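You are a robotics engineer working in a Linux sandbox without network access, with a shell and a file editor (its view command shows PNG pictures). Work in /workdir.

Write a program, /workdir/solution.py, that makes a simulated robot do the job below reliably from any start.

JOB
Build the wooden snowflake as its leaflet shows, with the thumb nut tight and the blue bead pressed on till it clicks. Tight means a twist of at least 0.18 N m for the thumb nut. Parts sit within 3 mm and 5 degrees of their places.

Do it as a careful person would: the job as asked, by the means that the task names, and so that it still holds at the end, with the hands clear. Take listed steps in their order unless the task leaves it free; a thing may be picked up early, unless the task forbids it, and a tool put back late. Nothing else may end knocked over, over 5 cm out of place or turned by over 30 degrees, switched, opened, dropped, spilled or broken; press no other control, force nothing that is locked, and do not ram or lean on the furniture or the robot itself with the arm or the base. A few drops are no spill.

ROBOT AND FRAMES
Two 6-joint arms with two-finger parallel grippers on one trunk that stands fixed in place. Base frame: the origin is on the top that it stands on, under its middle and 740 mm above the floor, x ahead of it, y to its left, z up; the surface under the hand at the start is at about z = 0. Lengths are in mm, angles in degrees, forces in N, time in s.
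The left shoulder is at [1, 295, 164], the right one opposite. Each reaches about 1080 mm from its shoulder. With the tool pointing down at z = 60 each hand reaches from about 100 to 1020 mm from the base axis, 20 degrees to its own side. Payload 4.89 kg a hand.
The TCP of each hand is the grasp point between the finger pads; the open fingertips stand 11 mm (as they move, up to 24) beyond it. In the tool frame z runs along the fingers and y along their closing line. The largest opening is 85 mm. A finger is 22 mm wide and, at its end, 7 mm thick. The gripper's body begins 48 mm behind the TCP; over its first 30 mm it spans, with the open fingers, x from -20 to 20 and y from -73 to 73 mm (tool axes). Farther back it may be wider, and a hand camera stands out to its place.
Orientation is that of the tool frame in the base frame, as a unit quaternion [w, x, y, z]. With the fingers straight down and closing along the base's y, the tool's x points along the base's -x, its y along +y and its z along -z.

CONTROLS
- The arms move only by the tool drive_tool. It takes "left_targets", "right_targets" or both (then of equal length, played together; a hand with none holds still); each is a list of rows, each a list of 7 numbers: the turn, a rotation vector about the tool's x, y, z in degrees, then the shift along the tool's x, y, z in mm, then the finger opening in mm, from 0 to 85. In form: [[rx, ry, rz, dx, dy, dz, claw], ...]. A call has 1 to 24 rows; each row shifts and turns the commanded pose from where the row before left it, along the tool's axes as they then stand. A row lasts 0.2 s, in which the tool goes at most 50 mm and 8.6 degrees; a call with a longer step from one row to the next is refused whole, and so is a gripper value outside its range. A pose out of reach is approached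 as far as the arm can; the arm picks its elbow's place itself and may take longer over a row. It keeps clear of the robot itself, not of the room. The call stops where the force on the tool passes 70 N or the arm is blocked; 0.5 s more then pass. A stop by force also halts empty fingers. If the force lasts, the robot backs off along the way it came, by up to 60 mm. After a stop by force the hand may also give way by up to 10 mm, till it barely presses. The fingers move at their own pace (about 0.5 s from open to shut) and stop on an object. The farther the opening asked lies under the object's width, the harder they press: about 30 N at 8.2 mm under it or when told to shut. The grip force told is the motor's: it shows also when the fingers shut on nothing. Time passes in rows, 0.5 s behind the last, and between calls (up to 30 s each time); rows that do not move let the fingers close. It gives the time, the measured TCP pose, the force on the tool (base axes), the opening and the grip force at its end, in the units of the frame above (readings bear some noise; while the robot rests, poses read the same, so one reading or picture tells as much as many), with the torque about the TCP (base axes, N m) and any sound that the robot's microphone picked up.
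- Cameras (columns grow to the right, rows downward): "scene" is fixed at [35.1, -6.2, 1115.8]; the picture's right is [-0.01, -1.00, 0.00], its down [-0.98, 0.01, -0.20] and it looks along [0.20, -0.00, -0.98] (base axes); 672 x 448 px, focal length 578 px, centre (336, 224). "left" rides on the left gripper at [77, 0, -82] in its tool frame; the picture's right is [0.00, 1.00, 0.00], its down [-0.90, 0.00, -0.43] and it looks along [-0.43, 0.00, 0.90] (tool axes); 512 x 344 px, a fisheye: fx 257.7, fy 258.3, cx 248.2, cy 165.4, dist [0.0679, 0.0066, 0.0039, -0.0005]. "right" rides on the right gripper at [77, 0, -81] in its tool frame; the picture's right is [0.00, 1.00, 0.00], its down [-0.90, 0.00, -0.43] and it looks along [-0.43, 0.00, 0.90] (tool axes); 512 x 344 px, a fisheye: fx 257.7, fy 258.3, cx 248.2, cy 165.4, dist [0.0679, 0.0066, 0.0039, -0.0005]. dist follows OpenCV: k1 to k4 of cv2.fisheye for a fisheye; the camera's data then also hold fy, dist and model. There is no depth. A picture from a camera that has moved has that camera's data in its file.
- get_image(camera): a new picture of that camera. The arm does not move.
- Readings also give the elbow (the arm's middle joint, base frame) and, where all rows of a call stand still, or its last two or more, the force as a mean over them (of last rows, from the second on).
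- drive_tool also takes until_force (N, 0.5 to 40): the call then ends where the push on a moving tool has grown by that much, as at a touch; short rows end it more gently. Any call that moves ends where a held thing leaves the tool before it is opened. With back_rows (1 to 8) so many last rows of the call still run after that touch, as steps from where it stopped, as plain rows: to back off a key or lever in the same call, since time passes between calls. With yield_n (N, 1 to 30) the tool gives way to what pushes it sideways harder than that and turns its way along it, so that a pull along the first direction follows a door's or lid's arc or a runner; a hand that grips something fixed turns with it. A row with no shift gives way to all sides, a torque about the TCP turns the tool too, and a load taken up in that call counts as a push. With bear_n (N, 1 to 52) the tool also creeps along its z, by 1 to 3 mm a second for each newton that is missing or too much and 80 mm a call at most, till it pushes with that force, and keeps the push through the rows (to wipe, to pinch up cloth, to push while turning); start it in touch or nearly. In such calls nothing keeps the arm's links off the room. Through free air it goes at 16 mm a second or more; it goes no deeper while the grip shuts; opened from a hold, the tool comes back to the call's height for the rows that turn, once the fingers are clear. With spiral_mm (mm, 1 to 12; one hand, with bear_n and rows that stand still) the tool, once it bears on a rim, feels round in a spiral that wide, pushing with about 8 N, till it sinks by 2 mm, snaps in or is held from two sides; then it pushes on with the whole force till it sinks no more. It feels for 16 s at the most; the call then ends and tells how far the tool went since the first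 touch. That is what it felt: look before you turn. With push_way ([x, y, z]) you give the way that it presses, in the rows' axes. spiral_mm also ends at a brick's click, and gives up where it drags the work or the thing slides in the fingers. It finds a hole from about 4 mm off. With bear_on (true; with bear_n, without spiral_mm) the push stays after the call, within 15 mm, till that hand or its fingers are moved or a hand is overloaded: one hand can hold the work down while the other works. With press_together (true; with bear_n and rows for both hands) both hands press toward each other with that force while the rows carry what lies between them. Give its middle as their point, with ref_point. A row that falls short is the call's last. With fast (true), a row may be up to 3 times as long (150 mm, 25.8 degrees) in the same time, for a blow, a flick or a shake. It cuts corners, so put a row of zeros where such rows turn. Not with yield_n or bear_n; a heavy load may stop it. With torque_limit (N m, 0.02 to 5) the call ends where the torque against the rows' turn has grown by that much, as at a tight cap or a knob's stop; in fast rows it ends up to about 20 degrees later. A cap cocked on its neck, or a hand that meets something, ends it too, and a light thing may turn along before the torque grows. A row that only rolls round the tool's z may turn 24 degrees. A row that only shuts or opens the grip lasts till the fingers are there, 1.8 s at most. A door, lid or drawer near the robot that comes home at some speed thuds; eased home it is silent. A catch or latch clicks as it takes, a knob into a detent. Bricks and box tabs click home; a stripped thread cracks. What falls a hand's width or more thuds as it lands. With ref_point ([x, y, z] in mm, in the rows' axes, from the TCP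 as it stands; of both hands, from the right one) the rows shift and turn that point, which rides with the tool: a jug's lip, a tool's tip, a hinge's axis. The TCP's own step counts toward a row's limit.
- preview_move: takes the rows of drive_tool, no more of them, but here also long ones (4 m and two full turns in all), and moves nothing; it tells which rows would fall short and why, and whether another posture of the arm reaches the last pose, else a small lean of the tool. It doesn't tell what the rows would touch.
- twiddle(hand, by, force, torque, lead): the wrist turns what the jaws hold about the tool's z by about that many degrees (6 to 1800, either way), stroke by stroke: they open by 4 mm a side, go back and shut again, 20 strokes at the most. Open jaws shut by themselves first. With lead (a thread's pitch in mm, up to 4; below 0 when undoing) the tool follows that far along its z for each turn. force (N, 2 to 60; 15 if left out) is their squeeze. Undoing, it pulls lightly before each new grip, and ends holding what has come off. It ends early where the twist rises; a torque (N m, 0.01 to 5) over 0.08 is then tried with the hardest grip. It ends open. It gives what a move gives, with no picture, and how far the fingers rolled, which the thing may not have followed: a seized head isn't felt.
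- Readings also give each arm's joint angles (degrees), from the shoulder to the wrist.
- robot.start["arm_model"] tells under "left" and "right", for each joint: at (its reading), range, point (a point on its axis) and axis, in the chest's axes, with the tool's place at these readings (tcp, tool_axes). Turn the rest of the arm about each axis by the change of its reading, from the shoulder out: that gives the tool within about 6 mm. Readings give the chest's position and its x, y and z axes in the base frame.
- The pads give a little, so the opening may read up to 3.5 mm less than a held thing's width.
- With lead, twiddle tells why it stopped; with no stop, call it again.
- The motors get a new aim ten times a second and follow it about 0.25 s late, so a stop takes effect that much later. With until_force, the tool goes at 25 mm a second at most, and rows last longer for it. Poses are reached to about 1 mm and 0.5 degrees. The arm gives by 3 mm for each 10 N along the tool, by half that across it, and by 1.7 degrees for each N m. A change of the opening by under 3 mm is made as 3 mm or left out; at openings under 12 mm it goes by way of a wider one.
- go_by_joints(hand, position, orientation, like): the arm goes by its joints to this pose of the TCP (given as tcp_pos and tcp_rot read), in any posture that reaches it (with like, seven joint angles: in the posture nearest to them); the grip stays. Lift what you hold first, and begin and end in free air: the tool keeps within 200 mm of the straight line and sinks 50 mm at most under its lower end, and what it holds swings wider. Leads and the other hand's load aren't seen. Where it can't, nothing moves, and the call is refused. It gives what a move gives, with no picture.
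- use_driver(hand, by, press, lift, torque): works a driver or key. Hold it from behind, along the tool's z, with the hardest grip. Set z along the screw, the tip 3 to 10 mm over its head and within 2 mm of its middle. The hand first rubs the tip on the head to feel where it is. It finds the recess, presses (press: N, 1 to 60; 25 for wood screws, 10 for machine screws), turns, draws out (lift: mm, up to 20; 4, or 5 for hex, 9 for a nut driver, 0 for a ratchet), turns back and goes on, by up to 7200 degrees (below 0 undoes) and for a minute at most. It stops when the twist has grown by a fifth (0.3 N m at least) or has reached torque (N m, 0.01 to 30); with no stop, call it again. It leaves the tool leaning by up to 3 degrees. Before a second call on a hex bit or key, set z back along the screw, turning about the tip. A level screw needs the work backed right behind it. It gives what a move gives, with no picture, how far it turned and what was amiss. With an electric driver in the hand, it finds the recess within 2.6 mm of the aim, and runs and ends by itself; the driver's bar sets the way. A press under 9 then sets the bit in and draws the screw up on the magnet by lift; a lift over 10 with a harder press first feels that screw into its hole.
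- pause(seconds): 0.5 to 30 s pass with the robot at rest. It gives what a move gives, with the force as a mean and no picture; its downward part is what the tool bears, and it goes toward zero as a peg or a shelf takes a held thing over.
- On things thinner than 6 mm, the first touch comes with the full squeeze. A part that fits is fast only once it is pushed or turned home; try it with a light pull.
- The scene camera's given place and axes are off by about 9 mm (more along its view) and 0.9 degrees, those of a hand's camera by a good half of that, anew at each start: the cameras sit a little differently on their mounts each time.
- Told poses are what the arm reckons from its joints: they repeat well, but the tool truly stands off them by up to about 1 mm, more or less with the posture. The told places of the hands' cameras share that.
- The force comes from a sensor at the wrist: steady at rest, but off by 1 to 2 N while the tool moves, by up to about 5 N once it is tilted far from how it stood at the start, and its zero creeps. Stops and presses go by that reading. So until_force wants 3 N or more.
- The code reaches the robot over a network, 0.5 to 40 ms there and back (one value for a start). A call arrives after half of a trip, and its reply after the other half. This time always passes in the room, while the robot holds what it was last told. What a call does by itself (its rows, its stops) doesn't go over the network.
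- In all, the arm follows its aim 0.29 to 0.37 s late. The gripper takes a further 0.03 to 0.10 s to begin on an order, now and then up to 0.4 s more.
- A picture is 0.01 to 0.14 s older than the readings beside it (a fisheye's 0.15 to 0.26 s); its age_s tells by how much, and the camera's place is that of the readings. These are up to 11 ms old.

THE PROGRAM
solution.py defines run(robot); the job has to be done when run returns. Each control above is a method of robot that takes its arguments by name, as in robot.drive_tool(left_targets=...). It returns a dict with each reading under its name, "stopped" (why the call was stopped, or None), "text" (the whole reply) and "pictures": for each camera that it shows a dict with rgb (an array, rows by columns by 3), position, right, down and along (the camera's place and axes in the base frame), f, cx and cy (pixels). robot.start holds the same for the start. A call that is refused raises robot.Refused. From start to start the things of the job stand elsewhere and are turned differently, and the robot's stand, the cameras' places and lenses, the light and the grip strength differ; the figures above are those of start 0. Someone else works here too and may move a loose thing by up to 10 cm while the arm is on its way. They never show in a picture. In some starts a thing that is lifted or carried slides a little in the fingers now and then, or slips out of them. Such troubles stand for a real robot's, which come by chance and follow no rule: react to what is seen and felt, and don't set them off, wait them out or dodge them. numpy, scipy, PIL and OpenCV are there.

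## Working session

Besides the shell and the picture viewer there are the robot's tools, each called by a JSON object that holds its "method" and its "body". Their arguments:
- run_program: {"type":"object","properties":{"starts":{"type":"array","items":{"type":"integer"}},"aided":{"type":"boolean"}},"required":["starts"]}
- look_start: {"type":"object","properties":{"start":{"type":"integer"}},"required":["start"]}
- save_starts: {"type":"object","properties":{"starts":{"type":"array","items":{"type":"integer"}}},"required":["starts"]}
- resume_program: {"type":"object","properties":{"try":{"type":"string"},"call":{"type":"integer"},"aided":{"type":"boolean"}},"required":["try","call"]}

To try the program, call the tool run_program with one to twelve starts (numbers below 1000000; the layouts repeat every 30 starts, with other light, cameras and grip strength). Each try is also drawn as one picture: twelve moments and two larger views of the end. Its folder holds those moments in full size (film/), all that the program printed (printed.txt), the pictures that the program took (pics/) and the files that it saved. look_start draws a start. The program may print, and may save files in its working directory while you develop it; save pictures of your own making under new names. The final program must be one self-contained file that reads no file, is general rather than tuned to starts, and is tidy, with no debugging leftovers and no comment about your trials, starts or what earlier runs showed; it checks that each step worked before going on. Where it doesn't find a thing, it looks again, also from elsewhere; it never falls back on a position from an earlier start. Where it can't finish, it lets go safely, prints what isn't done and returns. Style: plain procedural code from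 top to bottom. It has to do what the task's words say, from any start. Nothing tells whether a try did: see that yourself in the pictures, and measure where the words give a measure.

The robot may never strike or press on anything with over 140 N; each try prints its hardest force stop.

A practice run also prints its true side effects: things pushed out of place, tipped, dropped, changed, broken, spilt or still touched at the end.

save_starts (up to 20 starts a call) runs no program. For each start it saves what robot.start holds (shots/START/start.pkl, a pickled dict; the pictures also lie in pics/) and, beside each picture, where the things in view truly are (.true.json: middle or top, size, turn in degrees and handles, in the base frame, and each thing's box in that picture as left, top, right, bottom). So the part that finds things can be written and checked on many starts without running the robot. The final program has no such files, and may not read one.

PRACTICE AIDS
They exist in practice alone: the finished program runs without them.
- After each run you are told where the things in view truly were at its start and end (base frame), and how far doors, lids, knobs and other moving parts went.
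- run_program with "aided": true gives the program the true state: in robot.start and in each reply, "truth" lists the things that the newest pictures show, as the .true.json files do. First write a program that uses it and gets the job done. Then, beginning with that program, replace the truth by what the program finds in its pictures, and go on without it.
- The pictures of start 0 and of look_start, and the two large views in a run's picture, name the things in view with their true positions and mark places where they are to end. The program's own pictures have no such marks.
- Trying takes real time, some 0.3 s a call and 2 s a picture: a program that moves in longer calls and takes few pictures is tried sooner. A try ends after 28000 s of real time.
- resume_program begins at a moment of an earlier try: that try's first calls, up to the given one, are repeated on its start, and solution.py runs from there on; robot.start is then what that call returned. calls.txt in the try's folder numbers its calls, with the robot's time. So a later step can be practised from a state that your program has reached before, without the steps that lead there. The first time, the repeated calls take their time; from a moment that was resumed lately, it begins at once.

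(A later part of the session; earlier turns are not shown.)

{"method": "run_program", "body": {"starts": [83,84,85,86,87,88,89,90,91,92,93,94]}}

```text
start 83: the program ran to its end; ended at 1269 s after 847 calls; force stops 0; side effects: none; picture: runs/047_start83/film.png
truly, at the start (base frame, mm): snowflake hub middle [346.0, -66.0, 25.0], turned 35.0 degrees; long snowflake arm middle [275.0, 235.0, 6.0], turned 36.0 degrees; short snowflake arm middle [472.0, -408.0, 6.0], turned -36.0 degrees; long snowflake arm middle [196.0, 96.0, 6.0], turned -100.0 degrees; short snowflake arm middle [183.0, -410.0, 6.0], turned -140.0 degrees; long snowflake arm middle [284.0, 354.0, 6.0], turned -1.0 degrees; short snowflake arm middle [164.0, -7.0, 6.0], turned 5.0 degrees; long snowflake arm middle [276.0, 425.0, 6.0], turned -18.0 degrees; short snowflake arm middle [108.0, -214.0, 6.0], turned -36.0 degrees; long snowflake arm middle [367.0, 100.0, 6.0], turned -61.0 degrees; short snowflake arm middle [489.0, 36.0, 6.0], turned -124.0 degrees; long snowflake arm middle [437.0, 234.0, 6.0], turned -57.0 degrees; short snowflake arm middle [482.0, -68.0, 6.0], turned -57.0 degrees; long snowflake arm middle [419.0, 358.0, 6.0], turned -5.0 degrees; short snowflake arm middle [207.0, -164.0, 6.0], turned -44.0 degrees; long snowflake arm middle [627.0, 407.0, 6.0], turned -170.0 degrees
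truly, at the end (base frame, mm): snowflake hub middle [348.0, -66.0, 25.0], turned 31.0 degrees; long snowflake arm middle [268.0, -115.0, 6.0], turned -148.0 degrees; short snowflake arm middle [414.0, -114.0, 6.0], turned -35.0 degrees; long snowflake arm middle [326.0, -158.0, 6.0], turned -103.0 degrees; short snowflake arm middle [335.0, 15.0, 6.0], turned 100.0 degrees; long snowflake arm middle [370.0, 25.0, 6.0], turned 77.0 degrees; short snowflake arm middle [396.0, 0.0, 6.0], turned 55.0 degrees; long snowflake arm middle [299.0, 14.0, 6.0], turned 122.0 degrees; short snowflake arm middle [429.0, -54.0, 6.0], turned 10.0 degrees; long snowflake arm middle [439.0, -88.0, 6.0], turned -13.0 degrees; short snowflake arm middle [267.0, -79.0, 6.0], turned -170.0 degrees; long snowflake arm middle [397.0, -146.0, 6.0], turned -58.0 degrees; short snowflake arm middle [361.0, -147.0, 6.0], turned -80.0 degrees; long snowflake arm middle [428.0, -17.0, 6.0], turned 32.0 degrees; short snowflake arm middle [300.0, -133.0, 6.0], turned -125.0 degrees; long snowflake arm middle [256.0, -44.0, 6.0], turned 168.0 degrees
[419] fit_arm: the fingers missed the long part
[1084] thread_on: no bead part can be reached
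[1088] thread_on: no bead part can be reached
[1088] thread_on: no bead part can be reached
[1088] thread_on: no bead part can be reached
[1265] The snowflake is built.

start 84: the program ran to its end; ended at 1128 s after 741 calls; force stops 0; side effects: none; picture: runs/047_start84/film.png
truly, at the start (base frame, mm): snowflake hub middle [323.0, -279.0, 25.0], turned 52.0 degrees; long snowflake arm middle [285.0, 13.0, 6.0], turned -48.0 degrees; short snowflake arm middle [421.0, -663.0, 6.0], turned 128.0 degrees; long snowflake arm middle [186.0, -88.0, 6.0], turned -171.0 degrees; short snowflake arm middle [182.0, -348.0, 6.0], turned 20.0 degrees; long snowflake arm middle [219.0, 168.0, 6.0], turned -25.0 degrees; short snowflake arm middle [475.0, -273.0, 6.0], turned -169.0 degrees; long snowflake arm middle [153.0, 266.0, 6.0], turned 164.0 degrees; short snowflake arm middle [331.0, -416.0, 6.0], turned 174.0 degrees; long snowflake arm middle [467.0, -178.0, 6.0], turned 69.0 degrees; short snowflake arm middle [304.0, -121.0, 6.0], turned 37.0 degrees; long snowflake arm middle [414.0, 12.0, 6.0], turned -25.0 degrees; short snowflake arm middle [419.0, -522.0, 6.0], turned 121.0 degrees; long snowflake arm middle [385.0, 140.0, 6.0], turned 28.0 degrees; short snowflake arm middle [201.0, -522.0, 6.0], turned 1.0 degrees; long snowflake arm middle [592.0, 118.0, 6.0], turned 62.0 degrees
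truly, at the end (base frame, mm): snowflake hub middle [301.0, -75.0, 25.0], turned 46.0 degrees; long snowflake arm middle [236.0, -143.0, 6.0], turned -133.0 degrees; short snowflake arm middle [330.0, 2.0, 6.0], turned 71.0 degrees; long snowflake arm middle [206.0, -77.0, 6.0], turned -178.0 degrees; short snowflake arm middle [376.0, -41.0, 6.0], turned 25.0 degrees; long snowflake arm middle [369.0, -139.0, 6.0], turned -42.0 degrees; short snowflake arm middle [225.0, -108.0, 6.0], turned -155.0 degrees; long snowflake arm middle [303.0, -169.0, 6.0], turned -88.0 degrees; short snowflake arm middle [334.0, -149.0, 6.0], turned -64.0 degrees; long snowflake arm middle [298.0, 19.0, 6.0], turned 92.0 degrees; short snowflake arm middle [377.0, -104.0, 6.0], turned -19.0 degrees; long snowflake arm middle [396.0, -73.0, 6.0], turned 2.0 degrees; short snowflake arm middle [224.0, -45.0, 6.0], turned 160.0 degrees; long snowflake arm middle [366.0, -6.0, 6.0], turned 47.0 degrees; short snowflake arm middle [267.0, 0.0, 6.0], turned 116.0 degrees; long snowflake arm middle [232.0, -10.0, 6.0], turned 137.0 degrees
[25] calibrate: the views of the hub do not agree
[379] fit_arm: no room for this grip on the long part
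[1122] The snowflake is built.

start 85: the program ran to its end; ended at 1117 s after 699 calls; force stops 0; side effects: none; picture: runs/047_start85/film.png
truly, at the start (base frame, mm): snowflake hub middle [398.0, 28.0, 25.0], turned 95.0 degrees; long snowflake arm middle [380.0, 255.0, 6.0], turned 28.0 degrees; short snowflake arm middle [119.0, -143.0, 6.0], turned -159.0 degrees; long snowflake arm middle [249.0, 71.0, 6.0], turned 11.0 degrees; short snowflake arm middle [275.0, -435.0, 6.0], turned -165.0 degrees; long snowflake arm middle [329.0, 168.0, 6.0], turned -178.0 degrees; short snowflake arm middle [456.0, -115.0, 6.0], turned -115.0 degrees; long snowflake arm middle [208.0, 256.0, 6.0], turned -27.0 degrees; short snowflake arm middle [270.0, -275.0, 6.0], turned 5.0 degrees; long snowflake arm middle [198.0, 400.0, 6.0], turned 153.0 degrees; short snowflake arm middle [127.0, 33.0, 6.0], turned 133.0 degrees; long snowflake arm middle [544.0, 358.0, 6.0], turned 103.0 degrees; short snowflake arm middle [626.0, -300.0, 6.0], turned 60.0 degrees; long snowflake arm middle [371.0, 370.0, 6.0], turned -4.0 degrees; short snowflake arm middle [657.0, -426.0, 6.0], turned 166.0 degrees; long snowflake arm middle [435.0, 439.0, 6.0], turned 0.0 degrees
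truly, at the end (base frame, mm): snowflake hub middle [351.0, 50.0, 25.0], turned 92.0 degrees; long snowflake arm middle [415.0, 119.0, 6.0], turned 48.0 degrees; short snowflake arm middle [316.0, 124.0, 6.0], turned 117.0 degrees; long snowflake arm middle [282.0, 113.0, 6.0], turned 139.0 degrees; short snowflake arm middle [379.0, 127.0, 6.0], turned 71.0 degrees; long snowflake arm middle [257.0, 45.0, 6.0], turned -176.0 degrees; short snowflake arm middle [324.0, -28.0, 6.0], turned -108.0 degrees; long snowflake arm middle [356.0, -45.0, 6.0], turned -87.0 degrees; short snowflake arm middle [428.0, 22.0, 6.0], turned -19.0 degrees; long snowflake arm middle [421.0, -14.0, 6.0], turned -42.0 degrees; short snowflake arm middle [274.0, 77.0, 6.0], turned 162.0 degrees; long snowflake arm middle [347.0, 143.0, 6.0], turned 94.0 degrees; short snowflake arm middle [426.0, 84.0, 6.0], turned 26.0 degrees; long snowflake arm middle [289.0, -20.0, 6.0], turned -131.0 degrees; short snowflake arm middle [278.0, 15.0, 6.0], turned -154.0 degrees; long snowflake arm middle [445.0, 54.0, 6.0], turned 3.0 degrees
[1112] The snowflake is built.

start 86: the program ran to its end; ended at 1167 s after 758 calls; force stops 0; side effects: none; picture: runs/047_start86/film.png
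truly, at the start (base frame, mm): snowflake hub middle [284.0, 95.0, 25.0], turned -154.0 degrees; long snowflake arm middle [465.0, 155.0, 6.0], turned 179.0 degrees; short snowflake arm middle [236.0, -161.0, 6.0], turned -43.0 degrees; long snowflake arm middle [153.0, 147.0, 6.0], turned -105.0 degrees; short snowflake arm middle [102.0, -222.0, 6.0], turned -67.0 degrees; long snowflake arm middle [244.0, 257.0, 6.0], turned 12.0 degrees; short snowflake arm middle [524.0, -342.0, 6.0], turned 77.0 degrees; long snowflake arm middle [208.0, 435.0, 6.0], turned 7.0 degrees; short snowflake arm middle [273.0, -271.0, 6.0], turned 68.0 degrees; long snowflake arm middle [539.0, 335.0, 6.0], turned 100.0 degrees; short snowflake arm middle [446.0, 59.0, 6.0], turned -23.0 degrees; long snowflake arm middle [429.0, 237.0, 6.0], turned 13.0 degrees; short snowflake arm middle [559.0, -245.0, 6.0], turned -47.0 degrees; long snowflake arm middle [345.0, 356.0, 6.0], turned -174.0 degrees; short snowflake arm middle [432.0, -128.0, 6.0], turned 86.0 degrees; long snowflake arm middle [448.0, 457.0, 6.0], turned -160.0 degrees
truly, at the end (base frame, mm): snowflake hub middle [276.0, 49.0, 25.0], turned -156.0 degrees; long snowflake arm middle [188.0, 84.0, 6.0], turned 159.0 degrees; short snowflake arm middle [335.0, -7.0, 6.0], turned -43.0 degrees; long snowflake arm middle [242.0, -39.0, 6.0], turned -111.0 degrees; short snowflake arm middle [194.0, 47.0, 6.0], turned -177.0 degrees; long snowflake arm middle [314.0, -36.0, 6.0], turned -66.0 degrees; short snowflake arm middle [358.0, 52.0, 6.0], turned 2.0 degrees; long snowflake arm middle [363.0, 16.0, 6.0], turned -21.0 degrees; short snowflake arm middle [274.0, 132.0, 6.0], turned 92.0 degrees; long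 snowflake arm middle [310.0, 138.0, 6.0], turned 69.0 degrees; short snowflake arm middle [221.0, -11.0, 6.0], turned -131.0 degrees; long snowflake arm middle [363.0, 88.0, 6.0], turned 24.0 degrees; short snowflake arm middle [278.0, -32.0, 6.0], turned -88.0 degrees; long snowflake arm middle [238.0, 136.0, 6.0], turned 114.0 degrees; short snowflake arm middle [332.0, 109.0, 6.0], turned 47.0 degrees; long snowflake arm middle [191.0, 12.0, 6.0], turned -156.0 degrees
[384] fit_arm: the long part slipped out
[571] fit_arm: the short part slipped out
[751] thread_on: the cover has shifted in the fingers
[1163] The snowflake is built.

start 87: the program ran to its end; ended at 1190 s after 781 calls; force stops 0; side effects: none; picture: runs/047_start87/film.png
truly, at the start (base frame, mm): snowflake hub middle [237.0, -77.0, 25.0], turned 63.0 degrees; long snowflake arm middle [168.0, 114.0, 6.0], turned 83.0 degrees; short snowflake arm middle [396.0, -216.0, 6.0], turned 20.0 degrees; long snowflake arm middle [349.0, 127.0, 6.0], turned -45.0 degrees; short snowflake arm middle [502.0, -176.0, 6.0], turned 83.0 degrees; long snowflake arm middle [137.0, 256.0, 6.0], turned -163.0 degrees; short snowflake arm middle [351.0, -419.0, 6.0], turned -142.0 degrees; long snowflake arm middle [281.0, 322.0, 6.0], turned 6.0 degrees; short snowflake arm middle [231.0, -228.0, 6.0], turned 153.0 degrees; long snowflake arm middle [428.0, 230.0, 6.0], turned -9.0 degrees; short snowflake arm middle [387.0, 12.0, 6.0], turned -134.0 degrees; long snowflake arm middle [427.0, 339.0, 6.0], turned -23.0 degrees; short snowflake arm middle [277.0, -292.0, 6.0], turned -177.0 degrees; long snowflake arm middle [262.0, 465.0, 6.0], turned -169.0 degrees; short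 snowflake arm middle [180.0, -385.0, 6.0], turned 60.0 degrees; long snowflake arm middle [488.0, 428.0, 6.0], turned 11.0 degrees
truly, at the end (base frame, mm): snowflake hub middle [326.0, -75.0, 25.0], turned 60.0 degrees; long snowflake arm middle [300.0, 15.0, 6.0], turned 107.0 degrees; short snowflake arm middle [390.0, -25.0, 6.0], turned 40.0 degrees; long snowflake arm middle [407.0, -121.0, 6.0], turned -28.0 degrees; short snowflake arm middle [407.0, -85.0, 6.0], turned -5.0 degrees; long snowflake arm middle [352.0, -166.0, 6.0], turned -73.0 degrees; short snowflake arm middle [316.0, -157.0, 6.0], turned -95.0 degrees; long snowflake arm middle [279.0, -158.0, 6.0], turned -119.0 degrees; short snowflake arm middle [335.0, 6.0, 6.0], turned 85.0 degrees; long snowflake arm middle [416.0, -50.0, 6.0], turned 16.0 degrees; short snowflake arm middle [261.0, -127.0, 6.0], turned -140.0 degrees; long snowflake arm middle [235.0, -101.0, 6.0], turned -163.0 degrees; short snowflake arm middle [244.0, -66.0, 6.0], turned 175.0 degrees; long snowflake arm middle [243.0, -30.0, 6.0], turned 152.0 degrees; short snowflake arm middle [274.0, -11.0, 6.0], turned 130.0 degrees; long snowflake arm middle [371.0, 6.0, 6.0], turned 62.0 degrees
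[51] calibrate: the views of the hub do not agree
[187] fit_arm: the part slipped out
[255] fit_arm: the arm did not drop into its pocket
[284] fit_arm: the arm did not drop into its pocket
[489] fit_arm: no long part can be reached
[1184] The snowflake is built.

start 88: the program ran to its end; ended at 1154 s after 744 calls; force stops 0; side effects: none; picture: runs/047_start88/film.png
truly, at the start (base frame, mm): snowflake hub middle [373.0, -33.0, 25.0], turned 21.0 degrees; long snowflake arm middle [211.0, 183.0, 6.0], turned 2.0 degrees; short snowflake arm middle [188.0, -131.0, 6.0], turned 11.0 degrees; long snowflake arm middle [108.0, 253.0, 6.0], turned -12.0 degrees; short snowflake arm middle [189.0, -360.0, 6.0], turned -57.0 degrees; long snowflake arm middle [237.0, 354.0, 6.0], turned 17.0 degrees; short snowflake arm middle [94.0, -171.0, 6.0], turned -142.0 degrees; long snowflake arm middle [255.0, 446.0, 6.0], turned -4.0 degrees; short snowflake arm middle [156.0, -243.0, 6.0], turned -175.0 degrees; long snowflake arm middle [192.0, 80.0, 6.0], turned -23.0 degrees; short snowflake arm middle [143.0, -82.0, 6.0], turned 172.0 degrees; long snowflake arm middle [342.0, 242.0, 6.0], turned -3.0 degrees; short snowflake arm middle [436.0, -472.0, 6.0], turned 35.0 degrees; long snowflake arm middle [381.0, 357.0, 6.0], turned 4.0 degrees; short snowflake arm middle [268.0, -263.0, 6.0], turned 22.0 degrees; long snowflake arm middle [389.0, 122.0, 6.0], turned 53.0 degrees
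truly, at the end (base frame, mm): snowflake hub middle [328.0, 23.0, 25.0], turned 18.0 degrees; long snowflake arm middle [245.0, 65.0, 6.0], turned 154.0 degrees; short snowflake arm middle [382.0, -39.0, 6.0], turned -48.0 degrees; long snowflake arm middle [299.0, 112.0, 6.0], turned 109.0 degrees; short snowflake arm middle [322.0, -59.0, 6.0], turned -93.0 degrees; long snowflake arm middle [285.0, -61.0, 6.0], turned -116.0 degrees; short snowflake arm middle [390.0, 77.0, 6.0], turned 42.0 degrees; long snowflake arm middle [358.0, -66.0, 6.0], turned -71.0 degrees; short snowflake arm middle [334.0, 104.0, 6.0], turned 87.0 degrees; long snowflake arm middle [239.0, -6.0, 6.0], turned -161.0 degrees; short snowflake arm middle [247.0, 29.0, 6.0], turned 178.0 degrees; long snowflake arm middle [418.0, 52.0, 6.0], turned 18.0 degrees; short snowflake arm middle [411.0, 17.0, 6.0], turned -4.0 degrees; long snowflake arm middle [412.0, -20.0, 6.0], turned -26.0 degrees; short snowflake arm middle [274.0, 86.0, 6.0], turned 132.0 degrees; long snowflake arm middle [370.0, 107.0, 6.0], turned 64.0 degrees
[587] fit_arm: the part slipped out
[1149] The snowflake is built.

start 89: the program ran to its end; ended at 1192 s after 742 calls; force stops 0; side effects: none; picture: runs/047_start89/film.png
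truly, at the start (base frame, mm): snowflake hub middle [412.0, 37.0, 25.0], turned 75.0 degrees; long snowflake arm middle [320.0, 228.0, 6.0], turned -2.0 degrees; short snowflake arm middle [266.0, -26.0, 6.0], turned 37.0 degrees; long snowflake arm middle [251.0, 293.0, 6.0], turned 11.0 degrees; short snowflake arm middle [237.0, -253.0, 6.0], turned -55.0 degrees; long snowflake arm middle [232.0, 362.0, 6.0], turned 0.0 degrees; short snowflake arm middle [438.0, -429.0, 6.0], turned 101.0 degrees; long snowflake arm middle [228.0, 435.0, 6.0], turned 4.0 degrees; short snowflake arm middle [356.0, -235.0, 6.0], turned -11.0 degrees; long snowflake arm middle [188.0, 113.0, 6.0], turned -159.0 degrees; short snowflake arm middle [572.0, -409.0, 6.0], turned -56.0 degrees; long snowflake arm middle [418.0, 301.0, 6.0], turned 3.0 degrees; short snowflake arm middle [248.0, -124.0, 6.0], turned 85.0 degrees; long snowflake arm middle [630.0, 347.0, 6.0], turned -172.0 degrees; short snowflake arm middle [341.0, -454.0, 6.0], turned -78.0 degrees; long snowflake arm middle [433.0, 172.0, 6.0], turned -1.0 degrees
truly, at the end (base frame, mm): snowflake hub middle [350.0, 0.0, 25.0], turned 71.0 degrees; long snowflake arm middle [435.0, 42.0, 6.0], turned 27.0 degrees; short snowflake arm middle [345.0, 81.0, 6.0], turned 96.0 degrees; long snowflake arm middle [309.0, 84.0, 6.0], turned 118.0 degrees; short snowflake arm middle [356.0, -82.0, 6.0], turned -85.0 degrees; long snowflake arm middle [320.0, -89.0, 6.0], turned -108.0 degrees; short snowflake arm middle [269.0, -6.0, 6.0], turned -174.0 degrees; long snowflake arm middle [267.0, -42.0, 6.0], turned -152.0 degrees; short snowflake arm middle [412.0, -53.0, 6.0], turned -39.0 degrees; long snowflake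 arm middle [261.0, 30.0, 6.0], turned 162.0 degrees; short snowflake arm middle [297.0, -62.0, 6.0], turned -129.0 degrees; long snowflake arm middle [392.0, -83.0, 6.0], turned -63.0 degrees; short snowflake arm middle [433.0, 6.0, 6.0], turned 5.0 degrees; long snowflake arm middle [380.0, 89.0, 6.0], turned 72.0 degrees; short snowflake arm middle [404.0, 62.0, 6.0], turned 50.0 degrees; long snowflake arm middle [440.0, -30.0, 6.0], turned -18.0 degrees
[659] fit_arm: the part slipped out
[682] fit_arm: the part slipped out
[1187] The snowflake is built.

start 90: the program ran to its end; ended at 974 s after 646 calls; force stops 0; side effects: none; picture: runs/047_start90/film.png
truly, at the start (base frame, mm): snowflake hub middle [204.0, 95.0, 25.0], turned 72.0 degrees; long snowflake arm middle [285.0, 280.0, 6.0], turned 3.0 degrees; short snowflake arm middle [126.0, -282.0, 6.0], turned 117.0 degrees; long snowflake arm middle [378.0, 181.0, 6.0], turned 25.0 degrees; short snowflake arm middle [439.0, -131.0, 6.0], turned -92.0 degrees; long snowflake arm middle [306.0, 422.0, 6.0], turned -63.0 degrees; short snowflake arm middle [241.0, -280.0, 6.0], turned -22.0 degrees; long snowflake arm middle [157.0, 316.0, 6.0], turned 109.0 degrees; short snowflake arm middle [339.0, -398.0, 6.0], turned 145.0 degrees; long snowflake arm middle [429.0, 273.0, 6.0], turned -7.0 degrees; short snowflake arm middle [348.0, -84.0, 6.0], turned 153.0 degrees; long snowflake arm middle [432.0, 337.0, 6.0], turned 5.0 degrees; short snowflake arm middle [394.0, 92.0, 6.0], turned 179.0 degrees; long snowflake arm middle [521.0, 399.0, 6.0], turned 1.0 degrees; short snowflake arm middle [312.0, -183.0, 6.0], turned 80.0 degrees; long snowflake arm middle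 [514.0, 476.0, 6.0], turned 16.0 degrees
truly, at the end (base frame, mm): snowflake hub middle [350.0, 98.0, 25.0], turned 70.0 degrees; long snowflake arm middle [319.0, 9.0, 6.0], turned -109.0 degrees; short snowflake arm middle [410.0, 43.0, 6.0], turned -42.0 degrees; long snowflake arm middle [262.0, 131.0, 6.0], turned 160.0 degrees; short snowflake arm middle [354.0, 16.0, 6.0], turned -87.0 degrees; long snowflake arm middle [265.0, 58.0, 6.0], turned -155.0 degrees; short snowflake arm middle [290.0, 154.0, 6.0], turned 137.0 degrees; long snowflake arm middle [311.0, 183.0, 6.0], turned 115.0 degrees; short snowflake arm middle [433.0, 102.0, 6.0], turned 3.0 degrees; long snowflake arm middle [438.0, 65.0, 6.0], turned -19.0 degrees; short snowflake arm middle [269.0, 94.0, 6.0], turned -177.0 degrees; long snowflake arm middle [437.0, 138.0, 6.0], turned 25.0 degrees; short snowflake arm middle [295.0, 37.0, 6.0], turned -131.0 degrees; long snowflake arm middle [390.0, 13.0, 6.0], turned -65.0 degrees; short snowflake arm middle [407.0, 159.0, 6.0], turned 49.0 degrees; long snowflake arm middle [383.0, 187.0, 6.0], turned 70.0 degrees
[969] The snowflake is built.

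start 91: the program ran to its end; ended at 1053 s after 664 calls; force stops 0; side effects: none; picture: runs/047_start91/film.png
truly, at the start (base frame, mm): snowflake hub middle [290.0, -103.0, 25.0], turned 92.0 degrees; long snowflake arm middle [132.0, 15.0, 6.0], turned -40.0 degrees; short snowflake arm middle [281.0, -514.0, 6.0], turned 14.0 degrees; long snowflake arm middle [282.0, 35.0, 6.0], turned 20.0 degrees; short snowflake arm middle [186.0, -297.0, 6.0], turned 141.0 degrees; long snowflake arm middle [306.0, 205.0, 6.0], turned -11.0 degrees; short snowflake arm middle [283.0, -286.0, 6.0], turned 12.0 degrees; long snowflake arm middle [155.0, 207.0, 6.0], turned 109.0 degrees; short snowflake arm middle [347.0, -368.0, 6.0], turned 169.0 degrees; long snowflake arm middle [472.0, -266.0, 6.0], turned -64.0 degrees; short snowflake arm middle [445.0, -624.0, 6.0], turned -153.0 degrees; long snowflake arm middle [428.0, 66.0, 6.0], turned 4.0 degrees; short snowflake arm middle [168.0, -618.0, 6.0], turned 56.0 degrees; long snowflake arm middle [448.0, -45.0, 6.0], turned 60.0 degrees; short snowflake arm middle [262.0, -202.0, 6.0], turned 3.0 degrees; long snowflake arm middle [521.0, 182.0, 6.0], turned 126.0 degrees
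truly, at the end (base frame, mm): snowflake hub middle [291.0, -103.0, 25.0], turned 89.0 degrees; long snowflake arm middle [358.0, -169.0, 6.0], turned -44.0 degrees; short snowflake arm middle [215.0, -134.0, 6.0], turned -157.0 degrees; long snowflake arm middle [357.0, -36.0, 6.0], turned 46.0 degrees; short snowflake arm middle [259.0, -27.0, 6.0], turned 115.0 degrees; long snowflake arm middle [290.0, -197.0, 6.0], turned -90.0 degrees; short snowflake arm middle [368.0, -71.0, 6.0], turned 24.0 degrees; long snowflake arm middle [197.0, -103.0, 6.0], turned -180.0 degrees; short snowflake arm middle [366.0, -134.0, 6.0], turned -21.0 degrees; long snowflake arm middle [224.0, -169.0, 6.0], turned -135.0 degrees; short snowflake arm middle [260.0, -178.0, 6.0], turned -112.0 degrees; long snowflake arm middle [385.0, -103.0, 6.0], turned 1.0 degrees; short snowflake arm middle [322.0, -27.0, 6.0], turned 70.0 degrees; long snowflake arm middle [291.0, -9.0, 6.0], turned 91.0 degrees; short snowflake arm middle [322.0, -179.0, 6.0], turned -67.0 degrees; long snowflake arm middle [224.0, -36.0, 6.0], turned 136.0 degrees
[563] fit_arm: the fingers missed the short part
[1049] The snowflake is built.

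start 92: the program ran to its end; ended at 1051 s after 667 calls; force stops 0; side effects: none; picture: runs/047_start92/film.png
truly, at the start (base frame, mm): snowflake hub middle [405.0, 18.0, 25.0], turned -79.0 degrees; long snowflake arm middle [204.0, 225.0, 6.0], turned 167.0 degrees; short snowflake arm middle [204.0, -125.0, 6.0], turned -17.0 degrees; long snowflake arm middle [204.0, 457.0, 6.0], turned -170.0 degrees; short snowflake arm middle [320.0, -476.0, 6.0], turned -47.0 degrees; long snowflake arm middle [200.0, 316.0, 6.0], turned 22.0 degrees; short snowflake arm middle [266.0, 52.0, 6.0], turned 136.0 degrees; long snowflake arm middle [444.0, 163.0, 6.0], turned 21.0 degrees; short snowflake arm middle [225.0, -361.0, 6.0], turned -62.0 degrees; long snowflake arm middle [164.0, 131.0, 6.0], turned -168.0 degrees; short snowflake arm middle [482.0, -384.0, 6.0], turned 158.0 degrees; long snowflake arm middle [491.0, 288.0, 6.0], turned -168.0 degrees; short snowflake arm middle [164.0, -209.0, 6.0], turned -156.0 degrees; long snowflake arm middle [501.0, 363.0, 6.0], turned 12.0 degrees; short snowflake arm middle [574.0, -332.0, 6.0], turned 171.0 degrees; long snowflake arm middle [525.0, 453.0, 6.0], turned 169.0 degrees
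truly, at the end (base frame, mm): snowflake hub middle [377.0, 49.0, 25.0], turned -82.0 degrees; long snowflake arm middle [321.0, -27.0, 6.0], turned -126.0 degrees; short snowflake arm middle [419.0, -21.0, 6.0], turned -58.0 degrees; long snowflake arm middle [452.0, -7.0, 6.0], turned -36.0 degrees; short snowflake arm middle [456.0, 29.0, 6.0], turned -13.0 degrees; long snowflake arm middle [390.0, -44.0, 6.0], turned -81.0 degrees; short snowflake arm middle [335.0, 119.0, 6.0], turned 123.0 degrees; long snowflake arm middle [301.0, 105.0, 6.0], turned 144.0 degrees; short snowflake arm middle [447.0, 91.0, 6.0], turned 32.0 degrees; long snowflake arm middle [283.0, 35.0, 6.0], turned -171.0 degrees; short snowflake arm middle [306.0, 7.0, 6.0], turned -147.0 degrees; long snowflake arm middle [363.0, 142.0, 6.0], turned 99.0 degrees; short snowflake arm middle [296.0, 69.0, 6.0], turned 168.0 degrees; long snowflake arm middle [433.0, 124.0, 6.0], turned 54.0 degrees; short snowflake arm middle [357.0, -31.0, 6.0], turned -103.0 degrees; long snowflake arm middle [470.0, 62.0, 6.0], turned 8.0 degrees
[982] thread_on: the fingers missed the bead part
[1045] The snowflake is built.

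start 93: the program ran to its end; ended at 1291 s after 841 calls; force stops 0; side effects: none; picture: runs/047_start93/film.png
truly, at the start (base frame, mm): snowflake hub middle [324.0, 77.0, 25.0], turned 177.0 degrees; long snowflake arm middle [368.0, 215.0, 6.0], turned -7.0 degrees; short snowflake arm middle [279.0, -160.0, 6.0], turned 69.0 degrees; long snowflake arm middle [197.0, 342.0, 6.0], turned -12.0 degrees; short snowflake arm middle [272.0, -356.0, 6.0], turned -12.0 degrees; long snowflake arm middle [288.0, 415.0, 6.0], turned -3.0 degrees; short snowflake arm middle [523.0, -403.0, 6.0], turned -107.0 degrees; long snowflake arm middle [156.0, 205.0, 6.0], turned -80.0 degrees; short snowflake arm middle [378.0, -272.0, 6.0], turned -74.0 degrees; long snowflake arm middle [475.0, 215.0, 6.0], turned -102.0 degrees; short snowflake arm middle [193.0, 78.0, 6.0], turned -122.0 degrees; long snowflake arm middle [365.0, 289.0, 6.0], turned -7.0 degrees; short snowflake arm middle [361.0, -162.0, 6.0], turned -167.0 degrees; long snowflake arm middle [272.0, 483.0, 6.0], turned -171.0 degrees; short snowflake arm middle [608.0, -324.0, 6.0], turned 148.0 degrees; long snowflake arm middle [556.0, 430.0, 6.0], turned -125.0 degrees
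truly, at the end (base frame, mm): snowflake hub middle [376.0, 42.0, 25.0], turned 173.0 degrees; long snowflake arm middle [450.0, 101.0, 6.0], turned 39.0 degrees; short snowflake arm middle [353.0, 121.0, 6.0], turned 108.0 degrees; long snowflake arm middle [434.0, -31.0, 6.0], turned -51.0 degrees; short snowflake arm middle [399.0, -36.0, 6.0], turned -73.0 degrees; long snowflake arm middle [469.0, 32.0, 6.0], turned -6.0 degrees; short snowflake arm middle [415.0, 114.0, 6.0], turned 63.0 degrees; long snowflake arm middle [386.0, 136.0, 6.0], turned 85.0 degrees; short snowflake arm middle [454.0, 65.0, 6.0], turned 18.0 degrees; long snowflake arm middle [282.0, 53.0, 6.0], turned 174.0 degrees; short snowflake arm middle [337.0, -29.0, 6.0], turned -118.0 degrees; long snowflake arm middle [302.0, -17.0, 6.0], turned -141.0 degrees; short snowflake arm middle [297.0, 19.0, 6.0], turned -163.0 degrees; long snowflake arm middle [317.0, 117.0, 6.0], turned 129.0 degrees; short snowflake arm middle [305.0, 82.0, 6.0], turned 152.0 degrees; long snowflake arm middle [365.0, -51.0, 6.0], turned -96.0 degrees
[37] calibrate: the views of the hub do not agree
[1286] The snowflake is built.

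start 94: the program ran to its end; ended at 1217 s after 760 calls; force stops 0; side effects: none; picture: runs/047_start94/film.png
truly, at the start (base frame, mm): snowflake hub middle [409.0, 58.0, 25.0], turned -174.0 degrees; long snowflake arm middle [121.0, 27.0, 6.0], turned 100.0 degrees; short snowflake arm middle [421.0, -373.0, 6.0], turned -35.0 degrees; long snowflake arm middle [266.0, 268.0, 6.0], turned 111.0 degrees; short snowflake arm middle [284.0, 100.0, 6.0], turned 138.0 degrees; long snowflake arm middle [223.0, 456.0, 6.0], turned 2.0 degrees; short snowflake arm middle [271.0, -68.0, 6.0], turned 99.0 degrees; long snowflake arm middle [441.0, 588.0, 6.0], turned -93.0 degrees; short snowflake arm middle [364.0, -60.0, 6.0], turned -9.0 degrees; long snowflake arm middle [415.0, 223.0, 6.0], turned 72.0 degrees; short snowflake arm middle [280.0, 26.0, 6.0], turned -179.0 degrees; long snowflake arm middle [528.0, 338.0, 6.0], turned -22.0 degrees; short snowflake arm middle [247.0, -206.0, 6.0], turned 64.0 degrees; long snowflake arm middle [76.0, 263.0, 6.0], turned 121.0 degrees; short snowflake arm middle [524.0, -404.0, 6.0], turned 59.0 degrees; long snowflake arm middle [381.0, 466.0, 6.0], turned 34.0 degrees
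truly, at the end (base frame, mm): snowflake hub middle [325.0, 49.0, 25.0], turned -177.0 degrees; long snowflake arm middle [333.0, -44.0, 6.0], turned -84.0 degrees; short snowflake arm middle [402.0, 24.0, 6.0], turned -16.0 degrees; long snowflake arm middle [318.0, 143.0, 6.0], turned 95.0 degrees; short snowflake arm middle [252.0, 12.0, 6.0], turned -152.0 degrees; long snowflake arm middle [418.0, 56.0, 6.0], turned 5.0 degrees; short snowflake arm middle [247.0, 75.0, 6.0], turned 163.0 degrees; long snowflake arm middle [231.0, 42.0, 6.0], turned -175.0 degrees; short snowflake arm middle [362.0, -24.0, 6.0], turned -61.0 degrees; long snowflake arm middle [263.0, -23.0, 6.0], turned -130.0 degrees; short snowflake arm middle [351.0, 127.0, 6.0], turned 74.0 degrees; long snowflake arm middle [396.0, -12.0, 6.0], turned -40.0 degrees; short snowflake arm middle [398.0, 86.0, 6.0], turned 29.0 degrees; long snowflake arm middle [253.0, 111.0, 6.0], turned 140.0 degrees; short snowflake arm middle [289.0, 122.0, 6.0], turned 118.0 degrees; long snowflake arm middle [387.0, 120.0, 6.0], turned 50.0 degrees
[194] fit_arm: the hub part slipped out
[705] fit_arm: the arm has shifted in the fingers
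[1213] The snowflake is built.
```

```bash
cd /workdir && cp -r src src_047 && wc -l src/*.py && cat mk.sh && grep -n '!!' runs/047_start83/log.txt
```

```text
  198 src/p1.py
  296 src/p2.py
  202 src/p3.py
  451 src/p4.py
  150 src/p5.py
  423 src/p6.py
  243 src/p7.py
   66 src/p8.py
 2029 total
#!/bin/bash
cd /workdir; cat src/p[1-8].py "$@" > solution.py; python -m py_compile solution.py
110:[419] !! fit_arm: the fingers missed the long part
328:[1084] !! thread_on: no bead part can be reached
329:[1088] !! thread_on: no bead part can be reached
330:[1088] !! thread_on: no bead part can be reached
331:[1088] !! thread_on: no bead part can be reached
396:[1265] !! The snowflake is built.
```

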